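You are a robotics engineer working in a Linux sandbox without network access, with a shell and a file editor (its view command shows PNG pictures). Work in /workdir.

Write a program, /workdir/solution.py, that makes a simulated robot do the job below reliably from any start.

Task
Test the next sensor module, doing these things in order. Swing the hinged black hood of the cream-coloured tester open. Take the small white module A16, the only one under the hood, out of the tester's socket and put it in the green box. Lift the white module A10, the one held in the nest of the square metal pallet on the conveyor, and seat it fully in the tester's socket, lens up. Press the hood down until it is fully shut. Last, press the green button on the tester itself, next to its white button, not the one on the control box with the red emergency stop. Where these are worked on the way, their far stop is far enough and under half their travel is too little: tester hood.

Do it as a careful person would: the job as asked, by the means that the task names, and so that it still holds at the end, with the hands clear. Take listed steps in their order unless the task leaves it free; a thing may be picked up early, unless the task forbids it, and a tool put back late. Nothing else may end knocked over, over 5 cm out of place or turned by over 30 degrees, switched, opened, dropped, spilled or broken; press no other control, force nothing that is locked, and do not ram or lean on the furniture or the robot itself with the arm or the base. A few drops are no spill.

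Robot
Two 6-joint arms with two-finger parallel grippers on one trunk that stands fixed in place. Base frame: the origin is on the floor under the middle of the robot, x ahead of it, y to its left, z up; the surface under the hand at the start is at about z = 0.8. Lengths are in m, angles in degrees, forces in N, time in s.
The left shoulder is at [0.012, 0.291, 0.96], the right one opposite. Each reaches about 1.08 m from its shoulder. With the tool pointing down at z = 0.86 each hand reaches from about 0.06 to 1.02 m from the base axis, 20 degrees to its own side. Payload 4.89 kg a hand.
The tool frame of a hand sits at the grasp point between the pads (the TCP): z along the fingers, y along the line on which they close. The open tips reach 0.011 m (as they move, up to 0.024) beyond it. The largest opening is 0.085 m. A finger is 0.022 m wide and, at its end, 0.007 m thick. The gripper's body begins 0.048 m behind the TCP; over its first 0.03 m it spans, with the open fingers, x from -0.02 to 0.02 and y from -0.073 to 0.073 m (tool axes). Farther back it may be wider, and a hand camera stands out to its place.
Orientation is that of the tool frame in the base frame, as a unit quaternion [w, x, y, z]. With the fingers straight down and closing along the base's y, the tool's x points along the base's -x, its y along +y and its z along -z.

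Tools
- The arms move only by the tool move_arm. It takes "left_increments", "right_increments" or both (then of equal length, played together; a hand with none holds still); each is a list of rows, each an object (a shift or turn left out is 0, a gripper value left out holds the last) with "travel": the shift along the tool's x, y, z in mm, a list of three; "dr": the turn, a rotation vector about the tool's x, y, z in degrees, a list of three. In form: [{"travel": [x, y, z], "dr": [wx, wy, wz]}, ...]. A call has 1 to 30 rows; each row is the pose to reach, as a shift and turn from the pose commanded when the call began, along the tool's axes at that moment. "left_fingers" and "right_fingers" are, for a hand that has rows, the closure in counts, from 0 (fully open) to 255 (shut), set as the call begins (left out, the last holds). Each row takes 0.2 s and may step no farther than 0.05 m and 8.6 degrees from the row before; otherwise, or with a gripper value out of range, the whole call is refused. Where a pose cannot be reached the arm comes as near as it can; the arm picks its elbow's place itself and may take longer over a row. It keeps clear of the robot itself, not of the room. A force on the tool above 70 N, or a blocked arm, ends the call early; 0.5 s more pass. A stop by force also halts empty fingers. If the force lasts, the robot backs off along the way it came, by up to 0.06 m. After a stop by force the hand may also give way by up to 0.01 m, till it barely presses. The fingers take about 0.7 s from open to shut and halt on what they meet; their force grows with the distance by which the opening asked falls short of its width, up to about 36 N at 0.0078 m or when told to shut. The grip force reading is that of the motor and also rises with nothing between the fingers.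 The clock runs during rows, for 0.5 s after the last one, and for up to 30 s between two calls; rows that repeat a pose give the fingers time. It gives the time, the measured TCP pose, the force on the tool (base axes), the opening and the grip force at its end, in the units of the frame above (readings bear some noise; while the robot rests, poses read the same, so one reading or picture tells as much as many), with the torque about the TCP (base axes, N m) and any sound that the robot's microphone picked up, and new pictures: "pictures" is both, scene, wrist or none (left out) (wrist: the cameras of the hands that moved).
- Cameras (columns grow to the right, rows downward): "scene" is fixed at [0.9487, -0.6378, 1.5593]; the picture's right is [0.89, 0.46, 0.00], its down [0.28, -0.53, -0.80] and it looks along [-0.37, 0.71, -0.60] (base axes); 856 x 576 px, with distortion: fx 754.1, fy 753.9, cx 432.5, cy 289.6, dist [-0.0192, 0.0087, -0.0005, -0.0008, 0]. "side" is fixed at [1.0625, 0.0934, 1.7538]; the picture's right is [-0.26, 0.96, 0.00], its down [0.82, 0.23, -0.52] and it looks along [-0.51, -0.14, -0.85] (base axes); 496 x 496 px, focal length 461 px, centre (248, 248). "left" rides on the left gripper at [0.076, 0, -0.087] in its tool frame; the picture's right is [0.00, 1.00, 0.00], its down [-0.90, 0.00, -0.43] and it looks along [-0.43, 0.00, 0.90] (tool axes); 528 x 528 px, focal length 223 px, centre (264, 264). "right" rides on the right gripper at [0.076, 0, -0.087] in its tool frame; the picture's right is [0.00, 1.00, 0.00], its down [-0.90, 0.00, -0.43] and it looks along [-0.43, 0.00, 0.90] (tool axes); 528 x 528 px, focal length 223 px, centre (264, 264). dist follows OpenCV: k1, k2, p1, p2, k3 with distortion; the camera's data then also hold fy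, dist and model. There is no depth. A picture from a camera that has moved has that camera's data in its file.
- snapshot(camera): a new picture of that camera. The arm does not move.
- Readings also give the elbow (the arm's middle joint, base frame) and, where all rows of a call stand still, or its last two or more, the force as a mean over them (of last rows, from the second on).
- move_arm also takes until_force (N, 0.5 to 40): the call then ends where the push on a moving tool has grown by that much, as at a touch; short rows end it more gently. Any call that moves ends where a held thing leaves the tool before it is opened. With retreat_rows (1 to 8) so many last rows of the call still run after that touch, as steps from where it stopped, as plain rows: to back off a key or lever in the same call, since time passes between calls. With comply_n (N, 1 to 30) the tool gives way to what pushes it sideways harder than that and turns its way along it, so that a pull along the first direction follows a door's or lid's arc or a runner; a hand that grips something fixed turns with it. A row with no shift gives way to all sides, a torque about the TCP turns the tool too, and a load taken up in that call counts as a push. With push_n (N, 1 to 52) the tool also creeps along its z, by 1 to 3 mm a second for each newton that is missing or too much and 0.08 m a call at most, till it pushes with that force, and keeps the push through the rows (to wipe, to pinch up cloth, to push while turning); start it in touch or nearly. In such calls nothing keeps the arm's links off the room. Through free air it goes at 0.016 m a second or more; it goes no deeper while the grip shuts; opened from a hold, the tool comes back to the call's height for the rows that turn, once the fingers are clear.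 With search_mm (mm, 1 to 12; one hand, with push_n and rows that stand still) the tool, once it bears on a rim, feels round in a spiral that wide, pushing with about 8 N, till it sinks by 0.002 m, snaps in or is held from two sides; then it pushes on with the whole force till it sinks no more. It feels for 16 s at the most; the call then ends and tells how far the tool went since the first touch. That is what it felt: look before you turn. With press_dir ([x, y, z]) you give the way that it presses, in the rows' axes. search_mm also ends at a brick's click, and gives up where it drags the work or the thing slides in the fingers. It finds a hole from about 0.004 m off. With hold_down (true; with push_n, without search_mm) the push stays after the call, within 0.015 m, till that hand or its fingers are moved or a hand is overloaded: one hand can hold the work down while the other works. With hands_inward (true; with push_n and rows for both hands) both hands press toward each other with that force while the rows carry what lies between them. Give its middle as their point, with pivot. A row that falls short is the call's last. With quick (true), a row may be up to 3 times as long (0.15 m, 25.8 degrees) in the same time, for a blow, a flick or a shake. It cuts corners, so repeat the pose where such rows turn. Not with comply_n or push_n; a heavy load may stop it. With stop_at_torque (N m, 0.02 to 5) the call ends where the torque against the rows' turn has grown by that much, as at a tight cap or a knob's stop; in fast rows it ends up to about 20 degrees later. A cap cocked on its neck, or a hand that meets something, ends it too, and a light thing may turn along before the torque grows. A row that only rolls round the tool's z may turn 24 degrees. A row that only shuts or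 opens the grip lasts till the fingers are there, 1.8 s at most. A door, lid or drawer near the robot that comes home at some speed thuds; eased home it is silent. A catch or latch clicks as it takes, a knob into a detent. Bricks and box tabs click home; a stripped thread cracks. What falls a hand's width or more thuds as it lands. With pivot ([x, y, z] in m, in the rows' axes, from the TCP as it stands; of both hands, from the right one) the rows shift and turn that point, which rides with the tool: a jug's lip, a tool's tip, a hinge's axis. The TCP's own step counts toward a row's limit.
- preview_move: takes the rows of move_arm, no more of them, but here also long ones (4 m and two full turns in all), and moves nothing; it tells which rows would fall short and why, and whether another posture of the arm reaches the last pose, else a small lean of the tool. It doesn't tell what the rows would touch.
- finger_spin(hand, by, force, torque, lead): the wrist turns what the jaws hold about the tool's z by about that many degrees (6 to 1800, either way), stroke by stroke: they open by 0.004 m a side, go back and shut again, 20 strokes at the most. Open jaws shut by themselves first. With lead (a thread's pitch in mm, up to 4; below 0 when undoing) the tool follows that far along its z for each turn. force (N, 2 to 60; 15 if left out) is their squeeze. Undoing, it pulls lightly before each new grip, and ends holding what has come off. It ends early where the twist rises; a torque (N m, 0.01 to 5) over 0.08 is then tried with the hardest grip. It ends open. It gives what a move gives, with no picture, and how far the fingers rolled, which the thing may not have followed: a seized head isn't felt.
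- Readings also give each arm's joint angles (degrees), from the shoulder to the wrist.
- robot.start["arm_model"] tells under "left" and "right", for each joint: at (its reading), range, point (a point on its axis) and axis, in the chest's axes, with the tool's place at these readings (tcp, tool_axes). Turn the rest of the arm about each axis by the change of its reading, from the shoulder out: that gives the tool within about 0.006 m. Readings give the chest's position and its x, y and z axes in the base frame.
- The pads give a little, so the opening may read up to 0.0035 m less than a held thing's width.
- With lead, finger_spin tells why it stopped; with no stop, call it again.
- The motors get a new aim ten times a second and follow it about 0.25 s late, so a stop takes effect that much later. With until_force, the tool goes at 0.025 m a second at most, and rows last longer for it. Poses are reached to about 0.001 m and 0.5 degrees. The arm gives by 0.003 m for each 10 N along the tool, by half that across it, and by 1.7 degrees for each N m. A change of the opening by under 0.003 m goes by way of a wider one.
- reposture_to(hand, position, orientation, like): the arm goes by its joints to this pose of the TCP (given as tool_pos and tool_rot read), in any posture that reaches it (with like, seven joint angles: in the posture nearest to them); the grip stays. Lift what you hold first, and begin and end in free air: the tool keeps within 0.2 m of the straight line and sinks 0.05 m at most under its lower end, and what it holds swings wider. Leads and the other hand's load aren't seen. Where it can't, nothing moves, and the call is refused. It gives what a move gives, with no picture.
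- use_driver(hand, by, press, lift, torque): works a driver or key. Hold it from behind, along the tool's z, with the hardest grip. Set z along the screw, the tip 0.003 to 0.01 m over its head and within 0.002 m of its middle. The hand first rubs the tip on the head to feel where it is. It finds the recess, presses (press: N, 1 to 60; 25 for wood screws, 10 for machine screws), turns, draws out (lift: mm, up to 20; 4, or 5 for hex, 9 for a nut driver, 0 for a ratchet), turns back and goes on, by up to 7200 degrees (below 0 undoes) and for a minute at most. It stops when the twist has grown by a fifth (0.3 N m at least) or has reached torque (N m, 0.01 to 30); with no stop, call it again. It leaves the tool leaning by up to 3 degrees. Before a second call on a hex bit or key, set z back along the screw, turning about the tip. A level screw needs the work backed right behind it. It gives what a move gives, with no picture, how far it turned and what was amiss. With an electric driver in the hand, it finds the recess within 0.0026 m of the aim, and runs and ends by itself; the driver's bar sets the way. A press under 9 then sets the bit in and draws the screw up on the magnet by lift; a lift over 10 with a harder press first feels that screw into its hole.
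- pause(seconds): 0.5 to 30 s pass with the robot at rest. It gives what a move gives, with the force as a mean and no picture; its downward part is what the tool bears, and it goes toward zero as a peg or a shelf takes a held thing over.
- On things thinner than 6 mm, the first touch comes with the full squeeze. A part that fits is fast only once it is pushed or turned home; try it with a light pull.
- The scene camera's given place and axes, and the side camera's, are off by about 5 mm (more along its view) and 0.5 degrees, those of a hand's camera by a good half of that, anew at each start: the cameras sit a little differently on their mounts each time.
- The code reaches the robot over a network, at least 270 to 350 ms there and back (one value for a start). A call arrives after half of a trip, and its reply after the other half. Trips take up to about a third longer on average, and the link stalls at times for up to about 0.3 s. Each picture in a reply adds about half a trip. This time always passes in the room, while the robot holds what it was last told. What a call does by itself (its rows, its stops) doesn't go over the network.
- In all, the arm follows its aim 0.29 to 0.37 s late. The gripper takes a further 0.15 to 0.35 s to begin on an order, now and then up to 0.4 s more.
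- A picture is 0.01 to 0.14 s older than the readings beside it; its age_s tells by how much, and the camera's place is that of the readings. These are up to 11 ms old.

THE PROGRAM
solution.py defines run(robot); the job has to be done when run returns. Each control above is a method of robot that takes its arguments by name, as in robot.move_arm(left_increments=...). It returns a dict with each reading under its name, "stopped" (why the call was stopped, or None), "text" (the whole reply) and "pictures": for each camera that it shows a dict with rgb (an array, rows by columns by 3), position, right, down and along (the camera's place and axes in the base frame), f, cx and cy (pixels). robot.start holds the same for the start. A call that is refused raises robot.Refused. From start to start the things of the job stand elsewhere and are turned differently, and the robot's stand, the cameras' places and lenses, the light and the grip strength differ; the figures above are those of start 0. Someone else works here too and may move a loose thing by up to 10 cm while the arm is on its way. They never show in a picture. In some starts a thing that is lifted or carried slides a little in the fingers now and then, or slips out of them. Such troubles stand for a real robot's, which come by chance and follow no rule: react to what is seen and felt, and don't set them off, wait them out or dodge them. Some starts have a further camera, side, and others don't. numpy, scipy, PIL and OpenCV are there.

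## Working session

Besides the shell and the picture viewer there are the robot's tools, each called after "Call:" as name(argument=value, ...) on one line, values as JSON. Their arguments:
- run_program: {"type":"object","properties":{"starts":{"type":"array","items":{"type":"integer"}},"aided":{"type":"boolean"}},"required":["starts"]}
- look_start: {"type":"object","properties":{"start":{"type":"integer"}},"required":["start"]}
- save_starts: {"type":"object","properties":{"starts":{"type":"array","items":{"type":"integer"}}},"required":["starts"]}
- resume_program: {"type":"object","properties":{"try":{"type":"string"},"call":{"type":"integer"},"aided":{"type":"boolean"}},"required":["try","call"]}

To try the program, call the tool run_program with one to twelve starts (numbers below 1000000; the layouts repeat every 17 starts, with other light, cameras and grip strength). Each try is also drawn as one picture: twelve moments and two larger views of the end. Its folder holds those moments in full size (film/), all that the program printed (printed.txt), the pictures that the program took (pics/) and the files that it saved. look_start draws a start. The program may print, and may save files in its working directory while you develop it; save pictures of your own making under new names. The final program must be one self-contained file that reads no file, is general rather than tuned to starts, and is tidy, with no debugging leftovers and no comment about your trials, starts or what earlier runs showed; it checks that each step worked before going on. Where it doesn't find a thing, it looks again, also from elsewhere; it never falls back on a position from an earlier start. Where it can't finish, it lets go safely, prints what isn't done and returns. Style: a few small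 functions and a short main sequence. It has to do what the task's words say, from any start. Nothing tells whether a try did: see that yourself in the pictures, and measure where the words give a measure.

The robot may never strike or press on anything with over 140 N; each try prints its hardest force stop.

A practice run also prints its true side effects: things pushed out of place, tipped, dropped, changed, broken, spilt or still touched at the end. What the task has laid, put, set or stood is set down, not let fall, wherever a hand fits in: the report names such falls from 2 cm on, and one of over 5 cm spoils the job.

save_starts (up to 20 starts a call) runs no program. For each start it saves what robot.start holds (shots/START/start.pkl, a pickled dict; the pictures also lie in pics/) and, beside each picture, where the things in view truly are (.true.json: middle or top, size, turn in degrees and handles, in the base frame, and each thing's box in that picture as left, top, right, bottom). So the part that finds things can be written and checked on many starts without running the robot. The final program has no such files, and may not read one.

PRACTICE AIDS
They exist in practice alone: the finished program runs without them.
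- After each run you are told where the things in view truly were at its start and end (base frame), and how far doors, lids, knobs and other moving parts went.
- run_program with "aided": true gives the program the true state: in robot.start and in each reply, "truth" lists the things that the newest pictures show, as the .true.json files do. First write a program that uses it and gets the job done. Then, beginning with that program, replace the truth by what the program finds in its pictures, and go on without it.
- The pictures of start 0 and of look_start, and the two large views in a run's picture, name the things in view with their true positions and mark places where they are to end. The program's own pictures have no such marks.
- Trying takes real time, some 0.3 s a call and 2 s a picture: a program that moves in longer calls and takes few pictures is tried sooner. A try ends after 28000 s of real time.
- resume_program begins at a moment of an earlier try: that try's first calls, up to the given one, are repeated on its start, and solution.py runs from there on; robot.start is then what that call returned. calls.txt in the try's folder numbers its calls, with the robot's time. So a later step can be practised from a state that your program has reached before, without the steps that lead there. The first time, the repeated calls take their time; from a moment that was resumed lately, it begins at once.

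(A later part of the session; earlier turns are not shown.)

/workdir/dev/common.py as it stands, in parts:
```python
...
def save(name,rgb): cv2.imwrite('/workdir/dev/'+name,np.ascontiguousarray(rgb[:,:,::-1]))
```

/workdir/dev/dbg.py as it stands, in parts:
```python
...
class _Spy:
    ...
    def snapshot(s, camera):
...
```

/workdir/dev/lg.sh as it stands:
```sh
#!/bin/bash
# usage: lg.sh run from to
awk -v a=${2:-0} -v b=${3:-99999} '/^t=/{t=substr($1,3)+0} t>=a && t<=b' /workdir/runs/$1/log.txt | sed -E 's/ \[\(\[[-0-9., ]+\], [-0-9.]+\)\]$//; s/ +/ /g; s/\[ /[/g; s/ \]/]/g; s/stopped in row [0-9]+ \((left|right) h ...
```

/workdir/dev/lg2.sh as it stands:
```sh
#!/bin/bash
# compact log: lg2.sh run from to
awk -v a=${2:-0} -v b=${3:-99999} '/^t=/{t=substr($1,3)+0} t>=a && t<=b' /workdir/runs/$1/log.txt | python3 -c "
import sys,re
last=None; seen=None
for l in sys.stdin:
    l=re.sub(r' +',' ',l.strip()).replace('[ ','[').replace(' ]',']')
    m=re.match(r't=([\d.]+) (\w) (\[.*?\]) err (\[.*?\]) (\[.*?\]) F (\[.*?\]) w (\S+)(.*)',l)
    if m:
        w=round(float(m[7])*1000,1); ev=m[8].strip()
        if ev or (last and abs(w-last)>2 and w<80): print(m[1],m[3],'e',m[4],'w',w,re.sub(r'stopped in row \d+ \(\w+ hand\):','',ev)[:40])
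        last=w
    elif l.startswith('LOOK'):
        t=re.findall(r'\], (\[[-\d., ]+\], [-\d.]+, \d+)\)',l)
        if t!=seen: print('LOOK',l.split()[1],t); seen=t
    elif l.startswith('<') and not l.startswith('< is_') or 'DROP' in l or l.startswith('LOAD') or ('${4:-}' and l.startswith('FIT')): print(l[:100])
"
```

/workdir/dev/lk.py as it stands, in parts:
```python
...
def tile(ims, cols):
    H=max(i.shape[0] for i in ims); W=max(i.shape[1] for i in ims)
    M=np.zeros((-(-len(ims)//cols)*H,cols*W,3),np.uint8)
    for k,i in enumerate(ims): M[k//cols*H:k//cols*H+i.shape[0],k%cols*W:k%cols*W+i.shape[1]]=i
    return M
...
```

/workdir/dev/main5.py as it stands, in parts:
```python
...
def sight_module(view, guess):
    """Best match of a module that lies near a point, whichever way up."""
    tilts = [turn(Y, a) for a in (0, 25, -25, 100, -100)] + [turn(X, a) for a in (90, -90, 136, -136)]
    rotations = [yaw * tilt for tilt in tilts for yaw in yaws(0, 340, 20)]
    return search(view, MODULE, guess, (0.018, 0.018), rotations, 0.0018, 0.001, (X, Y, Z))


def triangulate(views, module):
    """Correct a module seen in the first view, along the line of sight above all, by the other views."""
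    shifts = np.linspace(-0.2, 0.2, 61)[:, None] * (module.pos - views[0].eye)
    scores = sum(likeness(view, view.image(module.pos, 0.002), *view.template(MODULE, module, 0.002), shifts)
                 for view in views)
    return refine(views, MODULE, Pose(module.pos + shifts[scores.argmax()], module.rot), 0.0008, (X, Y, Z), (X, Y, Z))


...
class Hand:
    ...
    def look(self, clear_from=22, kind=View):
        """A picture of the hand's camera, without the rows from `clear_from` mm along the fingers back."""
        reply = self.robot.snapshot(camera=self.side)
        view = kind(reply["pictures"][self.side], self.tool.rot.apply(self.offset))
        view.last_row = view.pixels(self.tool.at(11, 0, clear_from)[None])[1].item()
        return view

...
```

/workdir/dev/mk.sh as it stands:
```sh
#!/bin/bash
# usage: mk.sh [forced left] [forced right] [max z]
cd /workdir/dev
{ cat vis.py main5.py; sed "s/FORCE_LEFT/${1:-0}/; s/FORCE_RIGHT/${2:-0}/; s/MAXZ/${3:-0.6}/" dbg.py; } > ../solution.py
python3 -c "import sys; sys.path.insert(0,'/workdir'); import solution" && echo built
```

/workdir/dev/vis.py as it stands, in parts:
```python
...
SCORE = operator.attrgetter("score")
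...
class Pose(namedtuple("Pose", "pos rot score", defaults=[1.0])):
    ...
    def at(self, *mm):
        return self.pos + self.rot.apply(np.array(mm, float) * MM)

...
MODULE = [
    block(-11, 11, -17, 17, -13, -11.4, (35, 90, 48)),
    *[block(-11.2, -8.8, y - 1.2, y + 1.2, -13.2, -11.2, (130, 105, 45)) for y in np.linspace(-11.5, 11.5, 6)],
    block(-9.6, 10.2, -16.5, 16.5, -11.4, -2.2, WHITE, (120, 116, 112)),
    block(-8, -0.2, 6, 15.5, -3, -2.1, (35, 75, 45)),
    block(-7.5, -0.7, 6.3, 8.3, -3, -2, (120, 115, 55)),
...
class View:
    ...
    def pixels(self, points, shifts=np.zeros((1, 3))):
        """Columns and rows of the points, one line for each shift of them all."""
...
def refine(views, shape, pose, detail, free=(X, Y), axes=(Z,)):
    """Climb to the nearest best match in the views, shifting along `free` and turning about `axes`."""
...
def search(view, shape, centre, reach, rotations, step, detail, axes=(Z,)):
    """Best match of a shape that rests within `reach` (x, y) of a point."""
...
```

View /workdir/dev/a.png

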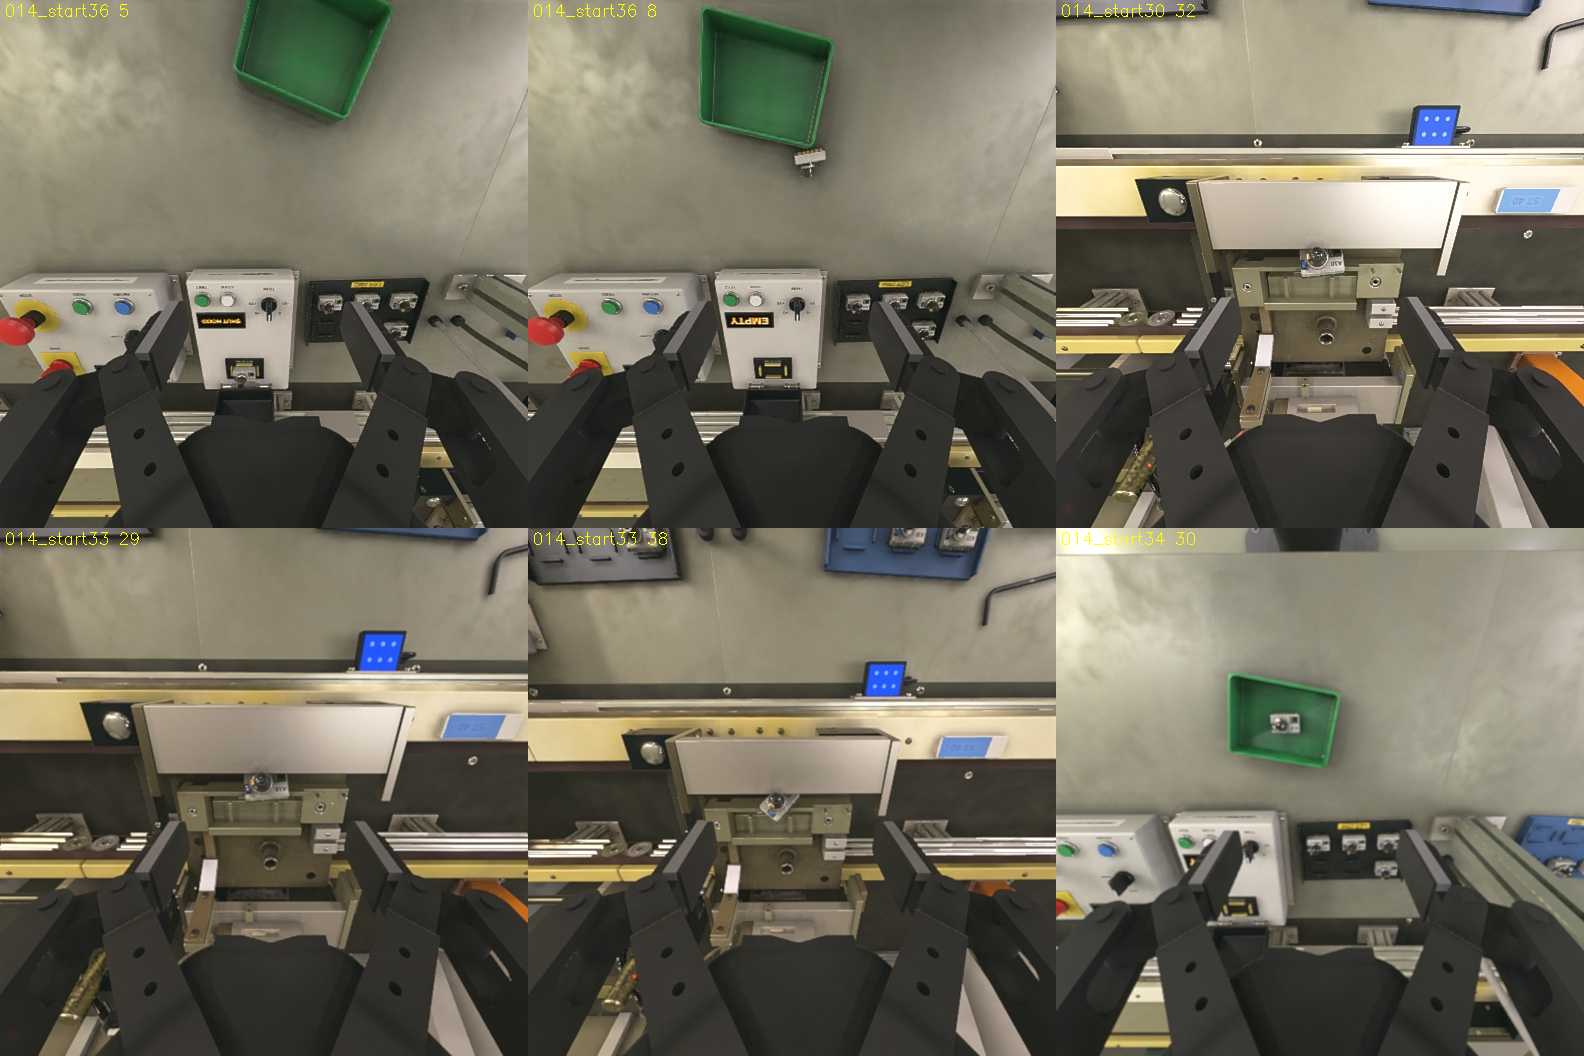

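```bash
cd /workdir; cat > solution.py <<'E'
def run(robot):
    print([(t["centre"], t["yaw"]) for t in robot.snapshot(camera="scene").get("truth", []) if "pass box" in t["name"]], robot.start["right_tool_pos"], robot.start["right_elbow"])
E
```

```text
(no output)
```

Call:
resume_program(try="014_start36", call=32, aided=true)

```text
start 36: the program ran to its end; ended at 77 s after 1 calls; force stops 0; side effects: pass box was pushed out of place; picture: runs/015_start36/film.png
truly, at the start (base frame, m): tester hood middle [0.618, -0.055, 0.868], turned to -0.0 degrees (shut 0.0, open 105.0); green pass box middle [0.234, 0.016, 0.817], turned -20.0 degrees; sensor module middle [0.839, 0.318, 0.963], turned -90.0 degrees; tester socket top [0.622, -0.055, 0.844], turned -90.0 degrees; test button middle [0.492, -0.105, 0.843], slid to -0.0 (shut 0.0, open 0.003); emergency stop button middle [0.51, -0.322, 0.881], slid to 0.0 (shut 0.0, open 0.007); feed button middle [0.494, -0.255, 0.855], slid to -0.0 (shut 0.0, open 0.003); nest switch middle [0.545, -0.2, 0.861], turned to 0.0 degrees (shut 0.0, open 90.0); return button middle [0.494, -0.202, 0.855], slid to -0.0 (shut 0.0, open 0.003); main switch middle [0.6, -0.322, 0.862], turned to 90.0 degrees (shut 0.0, open 90.0); sensor module middle [0.517, 0.181, 0.819], turned -88.0 degrees; sensor module middle [0.518, 0.127, 0.819], turned -88.0 degrees; store button middle [0.492, -0.072, 0.843], slid to -0.0 (shut 0.0, open 0.003); sensor module middle [0.571, 0.183, 0.819], turned -88.0 degrees; sensor module middle [0.519, 0.073, 0.819], turned -88.0 degrees; black module tray middle [0.545, 0.128, 0.807], turned -88.0 degrees
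truly, at the end (base frame, m): tester hood middle [0.696, -0.055, 0.879], turned to 105.0 degrees (shut 0.0, open 105.0); sensor module middle [0.33, -0.003, 0.811], turned -81.0 degrees; green pass box middle [0.263, -0.05, 0.817], turned -12.0 degrees; sensor module middle [0.839, 0.318, 0.963], turned -90.0 degrees; tester socket top [0.622, -0.055, 0.844], turned -90.0 degrees; test button middle [0.492, -0.105, 0.843], slid to -0.0 (shut 0.0, open 0.003); trim dial middle [0.5, -0.018, 0.849], turned to 0.0 degrees (shut -90.0, open 90.0); store button middle [0.492, -0.072, 0.843], slid to -0.0 (shut 0.0, open 0.003); sensor module middle [0.519, 0.073, 0.819], turned -88.0 degrees; sensor module middle [0.518, 0.127, 0.819], turned -88.0 degrees; sensor module middle [0.517, 0.181, 0.819], turned -88.0 degrees; black module tray middle [0.545, 0.128, 0.807], turned -88.0 degrees; return button middle [0.494, -0.202, 0.855], slid to -0.0 (shut 0.0, open 0.003); lens sleeve middle [0.502, 0.606, 0.815], turned -90.0 degrees; blue module tray middle [0.54, 0.465, 0.807], turned -93.0 degrees; sensor module middle [0.567, 0.464, 0.819], turned -93.0 degrees
truly, parts that move: tester hood turns from 0 (shut) to 105 (open) degrees: -0 at the start, -0 to 105 on the way, 105 at the end; test button slides from 0 (shut) to 3 (open) mm: -0 at the start, -0 to -0 on the way, -0 at the end; emergency stop button slides from 0 (shut) to 7 (open) mm: 0 at the start, 0 to 0 on the way, 0 at the end; feed button slides from 0 (shut) to 3 (open) mm: -0 at the start, -0 to -0 on the way, -0 at the end; nest switch turns from 0 (shut) to 90 (open) degrees: 0 at the start, 0 to 0 on the way, 0 at the end; return button slides from 0 (shut) to 3 (open) mm: -0 at the start, -0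 to -0 on the way, -0 at the end; main switch turns from 0 (shut) to 90 (open) degrees: 90 at the start, 90 to 90 on the way, 90 at the end; store button slides from 0 (shut) to 3 (open) mm: -0 at the start, -0 to -0 on the way, -0 at the end
[([0.263, -0.05, 0.817], -12.0)] [0.233, 0.0179, 0.8757] [0.0905, -0.3694, 1.3808]
```

Call:
resume_program(try="014_start36", call=31, aided=true)

```text
start 36: the program ran to its end; ended at 75 s after 1 calls; force stops 0; side effects: module is still touched; picture: runs/016_start36/film.png
truly, at the start (base frame, m): tester hood middle [0.618, -0.055, 0.868], turned to -0.0 degrees (shut 0.0, open 105.0); green pass box middle [0.234, 0.016, 0.817], turned -20.0 degrees; sensor module middle [0.839, 0.318, 0.963], turned -90.0 degrees; tester socket top [0.622, -0.055, 0.844], turned -90.0 degrees; test button middle [0.492, -0.105, 0.843], slid to -0.0 (shut 0.0, open 0.003); emergency stop button middle [0.51, -0.322, 0.881], slid to 0.0 (shut 0.0, open 0.007); feed button middle [0.494, -0.255, 0.855], slid to -0.0 (shut 0.0, open 0.003); nest switch middle [0.545, -0.2, 0.861], turned to 0.0 degrees (shut 0.0, open 90.0); return button middle [0.494, -0.202, 0.855], slid to -0.0 (shut 0.0, open 0.003); main switch middle [0.6, -0.322, 0.862], turned to 90.0 degrees (shut 0.0, open 90.0); sensor module middle [0.517, 0.181, 0.819], turned -88.0 degrees; sensor module middle [0.518, 0.127, 0.819], turned -88.0 degrees; store button middle [0.492, -0.072, 0.843], slid to -0.0 (shut 0.0, open 0.003); sensor module middle [0.571, 0.183, 0.819], turned -88.0 degrees; sensor module middle [0.519, 0.073, 0.819], turned -88.0 degrees; black module tray middle [0.545, 0.128, 0.807], turned -88.0 degrees
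truly, at the end (base frame, m): tester hood middle [0.696, -0.055, 0.879], turned to 105.0 degrees (shut 0.0, open 105.0); sensor module middle [0.312, 0.0, 0.861], turned -91.0 degrees; green pass box middle [0.234, 0.016, 0.817], turned -20.0 degrees; sensor module middle [0.839, 0.318, 0.963], turned -90.0 degrees; tester socket top [0.622, -0.055, 0.844], turned -90.0 degrees; test button middle [0.492, -0.105, 0.843], slid to -0.0 (shut 0.0, open 0.003); trim dial middle [0.5, -0.018, 0.849], turned to 0.0 degrees (shut -90.0, open 90.0); store button middle [0.492, -0.072, 0.843], slid to -0.0 (shut 0.0, open 0.003); sensor module middle [0.519, 0.073, 0.819], turned -88.0 degrees; sensor module middle [0.518, 0.127, 0.819], turned -88.0 degrees; return button middle [0.494, -0.202, 0.855], slid to -0.0 (shut 0.0, open 0.003); black module tray middle [0.545, 0.128, 0.807], turned -88.0 degrees; sensor module middle [0.517, 0.181, 0.819], turned -88.0 degrees; nest switch middle [0.545, -0.2, 0.861], turned to 0.0 degrees (shut 0.0, open 90.0); feed button middle [0.494, -0.255, 0.855], slid to -0.0 (shut 0.0, open 0.003); sensor module middle [0.571, 0.183, 0.819], turned -88.0 degrees
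truly, parts that move: tester hood turns from 0 (shut) to 105 (open) degrees: -0 at the start, -0 to 105 on the way, 105 at the end; test button slides from 0 (shut) to 3 (open) mm: -0 at the start, -0 to -0 on the way, -0 at the end; emergency stop button slides from 0 (shut) to 7 (open) mm: 0 at the start, 0 to 0 on the way, 0 at the end; feed button slides from 0 (shut) to 3 (open) mm: -0 at the start, -0 to -0 on the way, -0 at the end; nest switch turns from 0 (shut) to 90 (open) degrees: 0 at the start, 0 to 0 on the way, 0 at the end; return button slides from 0 (shut) to 3 (open) mm: -0 at the start, -0 to -0 on the way, -0 at the end; main switch turns from 0 (shut) to 90 (open) degrees: 90 at the start, 90 to 90 on the way, 90 at the end; store button slides from 0 (shut) to 3 (open) mm: -0 at the start, -0 to -0 on the way, -0 at the end
[([0.234, 0.016, 0.817], -20.0)] [0.3132, 0.0002, 0.8759] [0.1165, -0.3604, 1.3768]
```

```bash
cd /workdir/runs; python3 - <<'E'
import glob,re,numpy as np
n=0
for f in sorted(glob.glob('*/log.txt')):
    L=open(f).read().split('\n'); n+=1
    S=None
    for l in L:
        m=re.search(r"FIT \['SHUT_TESTER'\] \[(.*?)\]",l)
        if m: S=np.array(m[1].split(),float)
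    tl=0
    for i,l in enumerate(L):
        m=re.match(r't=([\d.]+) (\w) \[(.*?)\] err \[(.*?)\]',l)
        if m and 'left the tool' in l and S is not None:
            p=np.array(m[3].split(),float)+np.array(m[4].split(),float)/1000
            rec=next((x for x in L[i:] if x.startswith('< recover')),'')
            r=re.search(r'\[(.*?)\] yaw \S+ tilt (\S+)',rec)
            print(f[:12],m[1],m[2],((p-S)*1000).round(),'->',((np.array(r[1].split(),float)-S)*1000).round() if r else rec[:40], r[2] if r else '')
print(n,'logs')
E
```

```text
007_start3/l 109.4 l [-259.  325.   75.] ->  
007_start7/l 121.8 l [-5. -1. 62.] ->  
008_start12/ 103.9 l [-279.  364.   41.] ->  
008_start14/ 108.1 l [ 9.  1. 70.] ->  
009_start0/l 70.8 r [-176.   11.   49.] -> [-62.   0.  10.] 10.5
011_start10/ 238.6 r [-43.  -1.  86.] ->  
011_start12/ 165.3 l [166. 473. 174.] -> [-52. 573. -26.] 1.5
011_start13/ 69.5 r [-185.   13.   47.] -> < recover raised Unfinished('the module  
011_start16/ 176.8 l [-25. 521.  63.] -> [ 39. 522. -31.] 3.3
011_start16/ 233.9 l [-84. 523.  54.] -> [ 16. 519. -31.] 2.4
011_start16/ 346.7 l [-148.    7.   50.] -> [-215.   62.  -33.] 88.6
013_start31/ 71.7 r [-220.   30.   45.] -> [-203.   24.  -32.] 3.6
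014_start26/ 73.5 r [-60.  -1.  43.] -> [-1. -4. 10.] 110.4
014_start26/ 963.4 l [-309.  520.   36.] -> < recover raised Unfinished('the arm doe 
014_start33/ 405.3 l [182. 380. 164.] -> < recover raised Unfinished('the module  
014_start35/ 399.4 l [-308.  303.   37.] -> [-307.  304.  -31.] 1.5
014_start37/ 557.7 l [-206.   16.   51.] -> [-80.   4.  10.] 3.4
60 logs
```

```bash
cd /workdir/dev; ./lg2.sh 014_start35 470 660 | cut -c1-110; echo =====; ./lg2.sh 014_start26 660 990 | cut -c1-110
```

```text
LOOK 49 ['[0.296, -0.026, 0.818], -90.0, 0', '[0.448, -0.048, 0.814], -101.0, 0']
< inspect [0.4492 -0.0476 0.812] yaw -11.6 tilt 1.3 head -12 score 0.63
< recover [0.4492 -0.0476 0.812] yaw -11.6 tilt 1.3 head -12 score 0.63
492.9 [0.4491 -0.0479 0.8555] e [0.3 -0.4 6.] w 46.5  TOUCH
< close_on False
< inspect [0.4488 -0.0477 0.8125] yaw -12.5 tilt 2.3 head -13 score 0.63
517.7 [0.4488 -0.0477 0.8557] e [0.4 0.3 7.4] w 34.6  TOUCH
< close_on False
< inspect [0.4488 -0.0478 0.813] yaw -11.3 tilt 2.2 head -11 score 0.63
541.7 [0.4485 -0.0514 0.8717] e [0.1 -0.5 -0.1] w 21.0 
548.5 [0.4484 -0.0516 0.8419] e [0. 0. 0.3] w 14.1 
550.7 [0.4484 -0.0516 0.8419] e [0. 0. 0.3] w 22.1 
554.6 [0.4484 -0.0516 0.8434] e [0. -0.1 0.7] w 13.7 
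556.8 [0.4484 -0.0516 0.8434] e [0. -0.1 0.7] w 21.9 
560.7 [0.4484 -0.0516 0.8449] e [-0.6 -1.5 0.] w 13.3 
562.8 [0.4484 -0.0516 0.8449] e [-0.6 -1.5 0.] w 22.1 
< close_on False
LOOK 55 ['[0.296, -0.026, 0.818], -90.0, 0', '[0.448, -0.048, 0.814], -99.0, 0']
< inspect [0.4492 -0.0474 0.8122] yaw -9.5 tilt 2.8 head -10 score 0.63
587.1 [0.4491 -0.051 0.871] e [-0.8 -0.7 -0.7] w 21.6 
592.0 [0.4491 -0.051 0.841] e [0. -0.7 23.2] w 21.2  TOUCH
< close_on False
< inspect [0.4486 -0.0474 0.8128] yaw -9.3 tilt 1.0 head -9 score 0.64
618.8 [0.4482 -0.0511 0.8714] e [-0.3 0.5 -0.6] w 21.5 
622.2 [0.4482 -0.0511 0.8414] e [0. -0.3 22.7] w 21.5  TOUCH
< close_on False
< inspect [0.4483 -0.0473 0.8136] yaw -9.5 tilt 0.9 head -9 score 0.64
647.2 [0.4483 -0.0475 0.8573] e [0.5 -0.3 0.] w 40.3 
652.3 [0.4482 -0.0482 0.827] e [0. 0. 0.2] w 34.0 
< close_on True
LOOK 61 ['[0.296, -0.026, 0.818], -90.0, 0', '[0.448, -0.048, 0.814], -100.0, 0']
LOAD [-1. 0.2 -0.] [0. -0. 13.6]
< pick None
LOOK 62 ['[0.296, -0.026, 0.818], -90.0, 0', '[0.57, -0.054, 0.88], -91.0, 0']
LOAD [0. 0. 1.] [0. -0. 13.4]
< carry_to_tester True
=====
LOOK 67 ['[0.812, 0.351, 0.963], 144.0, 73']
< inspect [0.8149 0.3505 0.9631] yaw -116.6 tilt 66.3 head 180 score 0.49
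678.9 [0.8111 0.3534 1.0239] e [-0.5 -0.2 -0.1] w 34.3 
685.6 [0.8112 0.3537 0.9938] e [-0.2 -0.1 0.2] w 23.1 
< close_on True
LOOK 69 ['[0.812, 0.351, 0.963], 148.0, 73']
LOAD [-1. 0. -0.] [-3.8 0. 30.9]
< pick None
701.7 [0.3122 0.4646 0.81] e [0.9 -0.6 42.4] w 22.9  TOUCH
704.0 [0.3131 0.464 0.8524] e [-0.1 -0.1 0.1] w 32.4 
< put_down [0.31315455 0.46016134 0.82149159]
< set_straight [0.31315455 0.46016134 0.82149159]
LOOK 70 ['[0.309, 0.441, 0.81], -91.0, 136']
< inspect [0.3096 0.4409 0.81] yaw -0.4 tilt 134.6 head 86 score 0.71
< inspect [0.3096 0.4409 0.81] yaw -0.4 tilt 134.6 head 86 score 0.71
743.7 [0.3091 0.434 0.8588] e [-0.1 0.1 0.4] w 35.3 
< close_on False
< inspect [0.3094 0.4408 0.8102] yaw -0.9 tilt 134.4 head 86 score 0.70
773.1 [0.3095 0.4408 0.8567] e [-0.6 -0.5 0.2] w 35.4 
778.3 [0.3096 0.4411 0.8266] e [0. 0. 0.1] w 22.2 
< close_on True
LOOK 76 ['[0.31, 0.441, 0.81], -94.0, 136']
LOAD [0.1 1. -0.] [-1.3 0. 16.5]
< pick None
793.7 [0.3122 0.4646 0.81] e [0.3 -0. 16.4] w 22.2  TOUCH
796.3 [0.3125 0.4646 0.8264] e [-0.1 -0.1 0.] w 32.0 
< put_down [0.31253963 0.46603247 0.80994868]
< set_straight [0.31253963 0.46603247 0.80994868]
LOOK 77 ['[0.312, 0.465, 0.81], 90.0, 136']
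< inspect [0.3134 0.4641 0.8096] yaw -179.1 tilt 134.8 head -86 score 0.67
822.9 [0.3129 0.471 0.8585] e [-0. -0. -0.4] w 34.9 
829.7 [0.3133 0.4716 0.8288] e [0. 0. 0.] w 21.9 
< close_on True
LOOK 79 ['[0.314, 0.465, 0.81], 94.0, 136']
LOAD [-0.1 0.9 -0.3] [-0.8 0. 20.6]
< pick None
843.9 [0.3122 0.4646 0.81] e [0. 0.3 21.8] w 21.9  TOUCH
846.1 [0.3122 0.4649 0.8318] e [0.7 0.9 0.] w 31.6 
< put_down [0.29477504 0.46490262 0.82070307]
< set_straight [0.29477504 0.46490262 0.82070307]
LOOK 80 ['[0.313, 0.465, 0.814], 0.0, 0']
< inspect [0.3141 0.4648 0.814] yaw 91.5 tilt 2.6 head 92 score 0.62
< inspect [0.3141 0.4648 0.814] yaw 91.5 tilt 2.6 head 92 score 0.62
886.7 [0.3135 0.4648 0.8571] e [7.3 -0.2 -0.2] w 46.3 
893.5 [0.3131 0.4648 0.8271] e [0. 0. 0.1] w 34.0 
< close_on True
LOOK 84 ['[0.313, 0.465, 0.814], 2.0, 0']
LOAD [0. -1. -0.] [0.1 -0. 13.2]
< pick None
LOOK 85 ['[0.313, 0.465, 0.865], -89.0, 0']
LOAD [0. 0. 1.] [0.1 0. 12.6]
FORCED DROP [0.312 0.319 0.879]
906.2 [0.312 0.2446 0.879] e [-0.4 -0.8 0.3] w 59.8 
908.7 [0.312 0.2446 0.879] e [-0.4 -0.7 0.3] w 0.0 
< carry_to_tester raised Lost('forced')
LOOK 86 ['[0.346, 0.028, 0.815], 90.0, 90', '[0.309, 0.287, 0.815], 79.0, 112']
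< inspect [0.3126 0.2858 0.8178] yaw 80.5 tilt 118.1 head 74 score 0.49
< recover [0.3126 0.2858 0.8178] yaw 80.5 tilt 118.1 head 74 score 0.49
945.9 [0.3108 0.2798 0.8648] e [-0.2 0.6 0.5] w 50.8 
952.7 [0.3105 0.2799 0.8348] e [0. 0. 0.] w 22.6 
< close_on True
LOOK 89 ['[0.346, 0.028, 0.815], 90.0, 90', '[0.312, 0.285, 0.815], 75.0, 112']
LOAD [-0.3 -0.9 -0.3] [-5.3 0. 18.1]
< pick None
963.4 [0.3122 0.4646 0.879] e [0.6 -0.6 0.7] w 0.0  the held thing left the tool
< set_straight raised Lost('the fingers have lost their hold')
LOOK 90 ['[0.241, 0.441, 0.814], -20.0, 0']
< inspect raised Unfinished('the arm does not reach its goal')
< recover raised Unfinished('the arm does not reach its goal')
```

```bash
cd /workdir; cat > solution.py <<'E'
import numpy as np
def run(robot):
    def go(dx, dy, dz, n=12):
        r = robot.move_arm(left_increments=[{"travel": [-dx*t, dy*t, -dz*t]} for t in list(np.arange(1, n+1)/n)+[1,1]])
        print(r["left_tool_pos"], r["stopped"], "|", [l for l in r["text"].split("\n") if ":" not in l[:22] or "row" in l][:4])
    go(-146, 310, -250)
    go(-130, 0, 0)
    go(-60, 0, 0)
    go(0, 0, 0, 2)
    go(190, 0, 0)
    go(0, 0, 0, 2)
E
```

```text
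(no output)
```

Call:
run_program(starts=[0], aided=true)

```text
start 0: the program ran to its end; ended at 15 s after 6 calls; force stops 0; side effects: none; picture: runs/017_start0/film.png
truly, at the start (base frame, m): tester hood middle [0.668, -0.105, 0.868], turned to -0.0 degrees (shut 0.0, open 105.0); green pass box middle [0.39, -0.015, 0.817], turned -10.0 degrees; sensor module middle [0.889, 0.268, 0.963], turned -90.0 degrees; tester socket top [0.672, -0.105, 0.844], turned -90.0 degrees; test button middle [0.542, -0.155, 0.843], slid to -0.0 (shut 0.0, open 0.003); emergency stop button middle [0.56, -0.372, 0.881], slid to 0.0 (shut 0.0, open 0.007); feed button middle [0.544, -0.305, 0.855], slid to -0.0 (shut 0.0, open 0.003); return button middle [0.544, -0.252, 0.855], slid to -0.0 (shut 0.0, open 0.003); nest switch middle [0.595, -0.25, 0.861], turned to 0.0 degrees (shut 0.0, open 90.0); main switch middle [0.65, -0.372, 0.862], turned to 90.0 degrees (shut 0.0, open 90.0); store button middle [0.542, -0.122, 0.843], slid to -0.0 (shut 0.0, open 0.003); sensor module middle [0.567, 0.131, 0.819], turned -89.0 degrees; sensor module middle [0.568, 0.077, 0.819], turned -89.0 degrees; sensor module middle [0.569, 0.023, 0.819], turned -89.0 degrees; trim dial middle [0.55, -0.068, 0.849], turned to 0.0 degrees (shut -90.0, open 90.0); sensor module middle [0.621, 0.133, 0.819], turned -89.0 degrees
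truly, at the end (base frame, m): tester hood middle [0.668, -0.105, 0.868], turned to -0.0 degrees (shut 0.0, open 105.0); green pass box middle [0.39, -0.015, 0.817], turned -10.0 degrees; sensor module middle [0.889, 0.268, 0.963], turned -90.0 degrees; tester socket top [0.672, -0.105, 0.844], turned -90.0 degrees; test button middle [0.542, -0.155, 0.843], slid to -0.0 (shut 0.0, open 0.003); blue module tray middle [0.59, 0.415, 0.807], turned -93.0 degrees; lens sleeve middle [0.552, 0.556, 0.815], turned -90.0 degrees; sensor module middle [0.617, 0.413, 0.819], turned -93.0 degrees; sensor module middle [0.62, 0.467, 0.819], turned -93.0 degrees; sleeve dish middle [0.565, 0.585, 0.808], turned -86.0 degrees; lens sleeve middle [0.578, 0.585, 0.815], turned -90.0 degrees; lens sleeve middle [0.55, 0.615, 0.815], turned -90.0 degrees; lens sleeve middle [0.582, 0.618, 0.815], turned -90.0 degrees; emergency stop button middle [0.56, -0.372, 0.881], slid to 0.0 (shut 0.0, open 0.007); hex key middle [0.67, 0.57, 0.802], turned -78.0 degrees; feed button middle [0.544, -0.305, 0.855], slid to -0.0 (shut 0.0, open 0.003)
truly, parts that move: tester hood turns from 0 (shut) to 105 (open) degrees: -0 at the start, -0 to -0 on the way, -0 at the end; test button slides from 0 (shut) to 3 (open) mm: -0 at the start, -0 to -0 on the way, -0 at the end; emergency stop button slides from 0 (shut) to 7 (open) mm: 0 at the start, 0 to 0 on the way, 0 at the end; feed button slides from 0 (shut) to 3 (open) mm: -0 at the start, -0 to -0 on the way, -0 at the end; return button slides from 0 (shut) to 3 (open) mm: -0 at the start, -0 to -0 on the way, -0 at the end; nest switch turns from 0 (shut) to 90 (open) degrees: 0 at the start, 0 to 0 on the way, 0 at the end; main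 switch turns from 0 (shut) to 90 (open) degrees: 90 at the start, 90 to 90 on the way, 90 at the end; store button slides from 0 (shut) to 3 (open) mm: -0 at the start, -0 to -0 on the way, -0 at the end
[0.3102, 0.4409, 0.9056] None | ["left joints allow a turn about the tool's z of: [130.0, -210.0]"]
[0.2562, 0.4399, 0.9049] None | ["left hand out of reach, approached as far as the arm can: row 6 (row 6: the arm would meet the robot's body; short by 0.011 m and 0.0 degrees)", "left joints allow a turn about the tool's z of: [0.0, -10.0]"]
[0.2563, 0.4399, 0.9049] None | ["left hand out of reach, approached as far as the arm can: row 1 (row 1: the arm would meet the robot's body; short by 0.005 m and 0.0 degrees)", "left joints allow a turn about the tool's z of: [0.0, -10.0]"]
[0.2563, 0.4399, 0.9049] None | ["left joints allow a turn about the tool's z of: [0.0, -10.0]"]
[0.4468, 0.44, 0.9059] None | ["left joints allow a turn about the tool's z of: [150.0, -190.0]"]
[0.4467, 0.44, 0.9059] None | ["left joints allow a turn about the tool's z of: [150.0, -190.0]"]
```

```bash
cd /workdir/dev; ./mk.sh 0 0; cat > t21.py <<'E'
import sys,re,glob,pickle; sys.path.insert(0,'/workdir/dev')
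from lk import *
exec(open('main5.py').read().split('# ---------------------------------------------------------------- moving')[0])
from multiprocessing import Pool
def cases():
    out=[]
    for f in sorted(glob.glob('/workdir/runs/01[34]*/log.txt')):
        run=f.split('/')[-2]; cur=None
        for l in open(f):
            if l.startswith('> inspect') or l.startswith('< inspect'):
                if cur and len(cur['looks'])>=4: out.append(cur)
                cur=dict(run=run,looks=[],guess=None) if l[0]=='>' else None
            elif cur is not None:
                m=re.match(r'\s+LOOK (\d+)',l)
                if m: cur['looks'].append(int(m[1]))
                m=re.search(r'from \[(.*?)\]',l)
                if m: cur['guess']=np.array(m[1].split(),float)
    return out
def do(c):
    vs=[];T=[]
    for n in c['looks']:
        v,tool,e=look(c['run'],n,kind=EdgeView); v.last_row=v.pixels(tool.at(11,0,-20)[None])[1].item(); vs.append(v)
        T+=[t for t in e['truth'] if t['name']=='sensor module']
    t=min(T,key=lambda t:np.linalg.norm(t['centre']-c['guess'])) if T else None
    d=np.linalg.norm(t['centre']-c['guess'])*1000 if t else 999
    res=[];cands=[]
    for k in range(0,len(vs),2):
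        pair=vs[k:k+2]
        new=[triangulate(p,sight_module(p[0],c['guess'])) for p in (pair,pair[::-1])]
        cands+=new
        best=max(new,key=SCORE)
        joint=max((refine(vs[:k+2],MODULE,m,0.0008,(X,Y,Z),(X,Y,Z)) for m in cands),key=SCORE) if k else best
        err=lambda m: '%3.0fmm %3.0f'%(np.linalg.norm(m.pos-t['centre'])*1000, m.tilt-t['tilt']) if t else ''
        res.append('%.2f(%s)'%(best.score,err(best))+(' J%.2f(%s)'%(joint.score,err(joint)) if k else ''))
    return '%s %3d d=%3.0f tilt %3s | '%(c['run'][1:3]+c['run'][9:],c['looks'][0],d,t['tilt'] if t else '')+' | '.join(res)
if __name__=='__main__':
    C=cases(); print(len(C),flush=True)
    with Pool(2) as p:
        for r in p.imap(do,C): print(r,flush=True)
E
OMP_NUM_THREADS=1 timeout 570 python3 t21.py > t21.out 2>&1; cat t21.out
```

```text
built
54
1327  26 d= 60 tilt   0 | 0.42( 85mm  93) | 0.27( 81mm  95) J0.30( 86mm  88) | 0.42( 81mm  92) J0.31( 79mm  96)
1327  38 d= 60 tilt   0 | 0.43( 82mm  96) | 0.30( 81mm 102) J0.28( 84mm  96) | 0.44( 65mm 110) J0.30( 79mm  97)
1328   8 d= 76 tilt 116 | 0.36( 95mm  -4) | 0.38( 75mm   3) J0.26( 75mm  11) | 0.45( 79mm  -0) J0.23( 84mm  11)
1328  38 d= 78 tilt   0 | 0.07( 98mm 123) | 0.12(106mm 108) J0.08(101mm 107) | 0.13( 68mm 108) J0.06( 73mm 121)
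1330   8 d= 61 tilt  90 | 0.34( 82mm  24) | 0.35( 61mm  31) J0.25( 69mm  50) | 0.39( 64mm  27) J0.21( 68mm  22)
1330  18 d= 32 tilt  90 | 0.39( 53mm  23) | 0.44( 15mm   2) J0.37( 53mm  10)
1332   8 d= 64 tilt  90 | 0.35( 63mm  80) | 0.42( 71mm  24) J0.39( 64mm  82) | 0.40( 58mm  35) J0.36( 63mm  83)
1426  17 d= 96 tilt  90 | 0.19(107mm  29) | 0.27(115mm  28) J0.21(120mm  29) | 0.12(101mm   8) J0.13(112mm  35)
1426  47 d= 53 tilt  73 | 0.41( 60mm  29) | 0.33( 46mm -65) J0.26( 60mm  35) | 0.43( 53mm  42) J0.26( 59mm  34)
1426  53 d= 48 tilt  73 | 0.41( 59mm  28) | 0.33( 44mm  57) J0.28( 60mm  34) | 0.41( 48mm  28) J0.33( 56mm  63)
1426  63 d=  3 tilt  73 | 0.49(  3mm  -5) | 0.48(  5mm   1) J0.46(  1mm  -0)
1427  55 d= 59 tilt  71 | 0.42( 68mm  27) | 0.28( 63mm  70) J0.29( 69mm  32) | 0.43( 55mm  43) J0.32( 53mm  31)
1427  61 d= 53 tilt  71 | 0.40( 68mm  25) | 0.32( 59mm  53) J0.30( 69mm  31) | 0.37( 56mm  32) J0.33( 53mm  32)
1427  69 d=  2 tilt  71 | 0.43( 13mm  38) | 0.47(  4mm   4) J0.48(  1mm  -1) | 0.47(  2mm   6) J0.47(  1mm  -2)
1427  75 d= 15 tilt  71 | 0.48( 13mm  40) | 0.53(  2mm   0) J0.52(  1mm  -2)
1427  79 d=  2 tilt  71 | 0.47(  2mm -10) | 0.38(  6mm   6) J0.48(  1mm  -2) | 0.45(  3mm  16) J0.48(  1mm  -2)
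1427  93 d= 12 tilt  71 | 0.45( 13mm  37) | 0.52(  2mm   0) J0.49(  1mm  -2)
1427  97 d=  1 tilt  71 | 0.47(  2mm  -9) | 0.43(  6mm   9) J0.49(  1mm  -1) | 0.44(  3mm  18) J0.48(  1mm  -1)
1427 109 d= 13 tilt  71 | 0.46( 13mm  38) | 0.51(  2mm  -0) J0.49(  1mm  -1)
1427 113 d=  2 tilt  71 | 0.41( 13mm  36) | 0.41( 10mm  10) J0.39( 13mm  39) | 0.44(  3mm  14) J0.48(  1mm  -1)
1427 125 d= 14 tilt  71 | 0.46( 13mm  38) | 0.52(  1mm   2) J0.49(  1mm  -2)
1427 129 d=  0 tilt  71 | 0.47(  2mm  -8) | 0.46(  4mm   2) J0.48(  1mm  -2) | 0.45(  3mm  18) J0.48(  1mm  -1)
1427 141 d= 13 tilt  71 | 0.46( 13mm  39) | 0.51(  2mm  -0) J0.48(  1mm  -2)
1427 145 d=  0 tilt  71 | 0.50(  2mm  -6) | 0.43(  9mm  10) J0.48(  1mm  -1) | 0.44(  4mm  17) J0.47(  1mm  -1)
1427 157 d= 33 tilt  71 | 0.42( 60mm  20) | 0.28( 46mm  52) J0.34( 50mm  61) | 0.43( 40mm  33) J0.34( 47mm  50)
1427 163 d=  7 tilt  71 | 0.44( 13mm  37) | 0.44( 10mm   8) J0.40( 13mm  40) | 0.44(  3mm  13) J0.48(  1mm  -1)
1427 169 d= 27 tilt  71 | 0.38( 15mm  21) | 0.39( 13mm  41) J0.43( 13mm  40) | 0.37( 15mm  35) J0.43( 13mm  39)
1427 175 d=  9 tilt  71 | 0.48(  2mm -10) | 0.41( 10mm   8) J0.50(  1mm  -2)
1427 179 d=  3 tilt  71 | 0.43( 14mm  35) | 0.42( 10mm  11) J0.40( 13mm  40) | 0.44(  4mm  19) J0.48(  1mm  -1)
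1427 195 d=  3 tilt  71 | 0.44( 13mm  40) | 0.49(  2mm   0) J0.48(  1mm  -1)
1427 199 d=  1 tilt  71 | 0.47(  2mm  -8) | 0.41( 10mm   9) J0.43(  2mm  -2) | 0.45(  3mm  18) J0.49(  1mm  -2)
1427 211 d= 16 tilt  71 | 0.48( 13mm  40) | 0.47(  9mm   6) J0.49(  2mm  -1) | 0.51(  1mm   2) J0.51(  1mm  -1)
```

```bash
cd /workdir/dev; tail -n +34 t21.out; pgrep -af t21 | head -3; ./lg2.sh 014_start27 800 1300 | grep -v "^LOOK\|^< inspect" | cut -c1-100 | head -50
```

```text
< recover [0.8123 0.341 0.9631] yaw -8.4 tilt 71.8 head -179 score 0.52
837.6 [0.8123 0.341 0.9992] e [-0.4 -0. -0.1] w 52.3 
839.7 [0.8123 0.341 0.9692] e [-0.1 -0.9 12.5] w 52.3  TOUCH
< close_on False
< pick raised Lost('the module is not to be seen')
< recover [0.8017 0.3392 0.9576] yaw -4.5 tilt 111.4 head 2 score 0.47
964.6 [0.7955 0.339 1.0046] e [-0.2 1. -0.7] w 51.2 
969.7 [0.7955 0.339 0.9746] e [-0.4 -0.1 18.7] w 51.2  TOUCH
< close_on False
1007.5 [0.8119 0.3403 1.0003] e [-0.1 0. -0.2] w 52.5 
1009.6 [0.8119 0.3403 0.9703] e [-0.6 -0.2 11.] w 52.5  TOUCH
< close_on False
< pick raised Lost('the module is not to be seen')
< recover [0.8122 0.3413 0.9627] yaw -8.4 tilt 72.0 head -179 score 0.51
1156.6 [0.8122 0.3413 0.9988] e [1.3 0.4 -0.2] w 52.0 
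1161.8 [0.8122 0.3413 0.9688] e [-0.3 -0.2 12.7] w 52.0  TOUCH
< close_on False
< pick raised Lost('the module is not to be seen')
< recover [0.8122 0.3405 0.9648] yaw -9.0 tilt 71.1 head -179 score 0.52
```

```bash
cd /workdir/dev; ./lg.sh 014_start34 195 290 150 | grep -E "LOOK|FIT|DROP" | cut -c1-120 | head -12; python3 - <<'E'
from lk import *
ims=[]
for n in (27,28):
    v,tool,e=look('014_start34',n); im=v.rgb.copy()
    u,w=v.pixels(np.array([[0.747,0.4,0.862]])); cv2.circle(im,(int(u.item()),int(w.item())),30,(255,0,0),1); ims.append(im)
save('a.png',tile(ims,2))
E
```

```text
 LOOK 25 [([-2.2, -0.2, 13.5], [0.889, 0.268, 0.963], -91.0, 0)]
FORCED DROP [0.801 0.367 1.014]
 LOOK 26 [([-71.3, -15.2, 136.7], [0.747, 0.4, 0.862], -59.0, 0)]
 FIT ['MODULE'] [0.7764 0.3979 0.812] yaw 30.8 tilt 16 score 0.36 from [0.776 0.395 0.812]
 FIT ['MODULE'] [0.7635 0.4416 0.812] yaw -178.7 tilt 64 score 0.29 from [0.776 0.43 0.812]
 FIT ['MODULE'] [0.754 0.4008 0.812] yaw 137.2 tilt 101 score 0.37 from [0.741 0.405 0.812]
 LOOK 27 [([89.2, 106.1, 191.3], [0.747, 0.4, 0.862], -59.0, 0)]
 FIT ['MODULE'] [0.7436 0.4192 0.812] yaw 33.2 tilt 13 score 0.33 from [0.751 0.41 0.812]
 FIT ['MODULE'] [0.8926 0.2928 0.956] yaw 180.0 tilt 92 score 0.36 from [0.895 0.274 0.956]
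 FIT ['MODULE'] [0.7547 0.432 0.812] yaw 56.7 tilt 134 score 0.29 from [0.746 0.445 0.812]
 FIT ['MODULE'] [0.903 0.0496 0.956] yaw -9.4 tilt 108 score 0.33 from [0.909 0.039 0.956]
 FIT ['MODULE'] [0.8971 0.2511 0.962] yaw 180.0 tilt 98 score 0.43 from [0.89 0.268 0.962]
```

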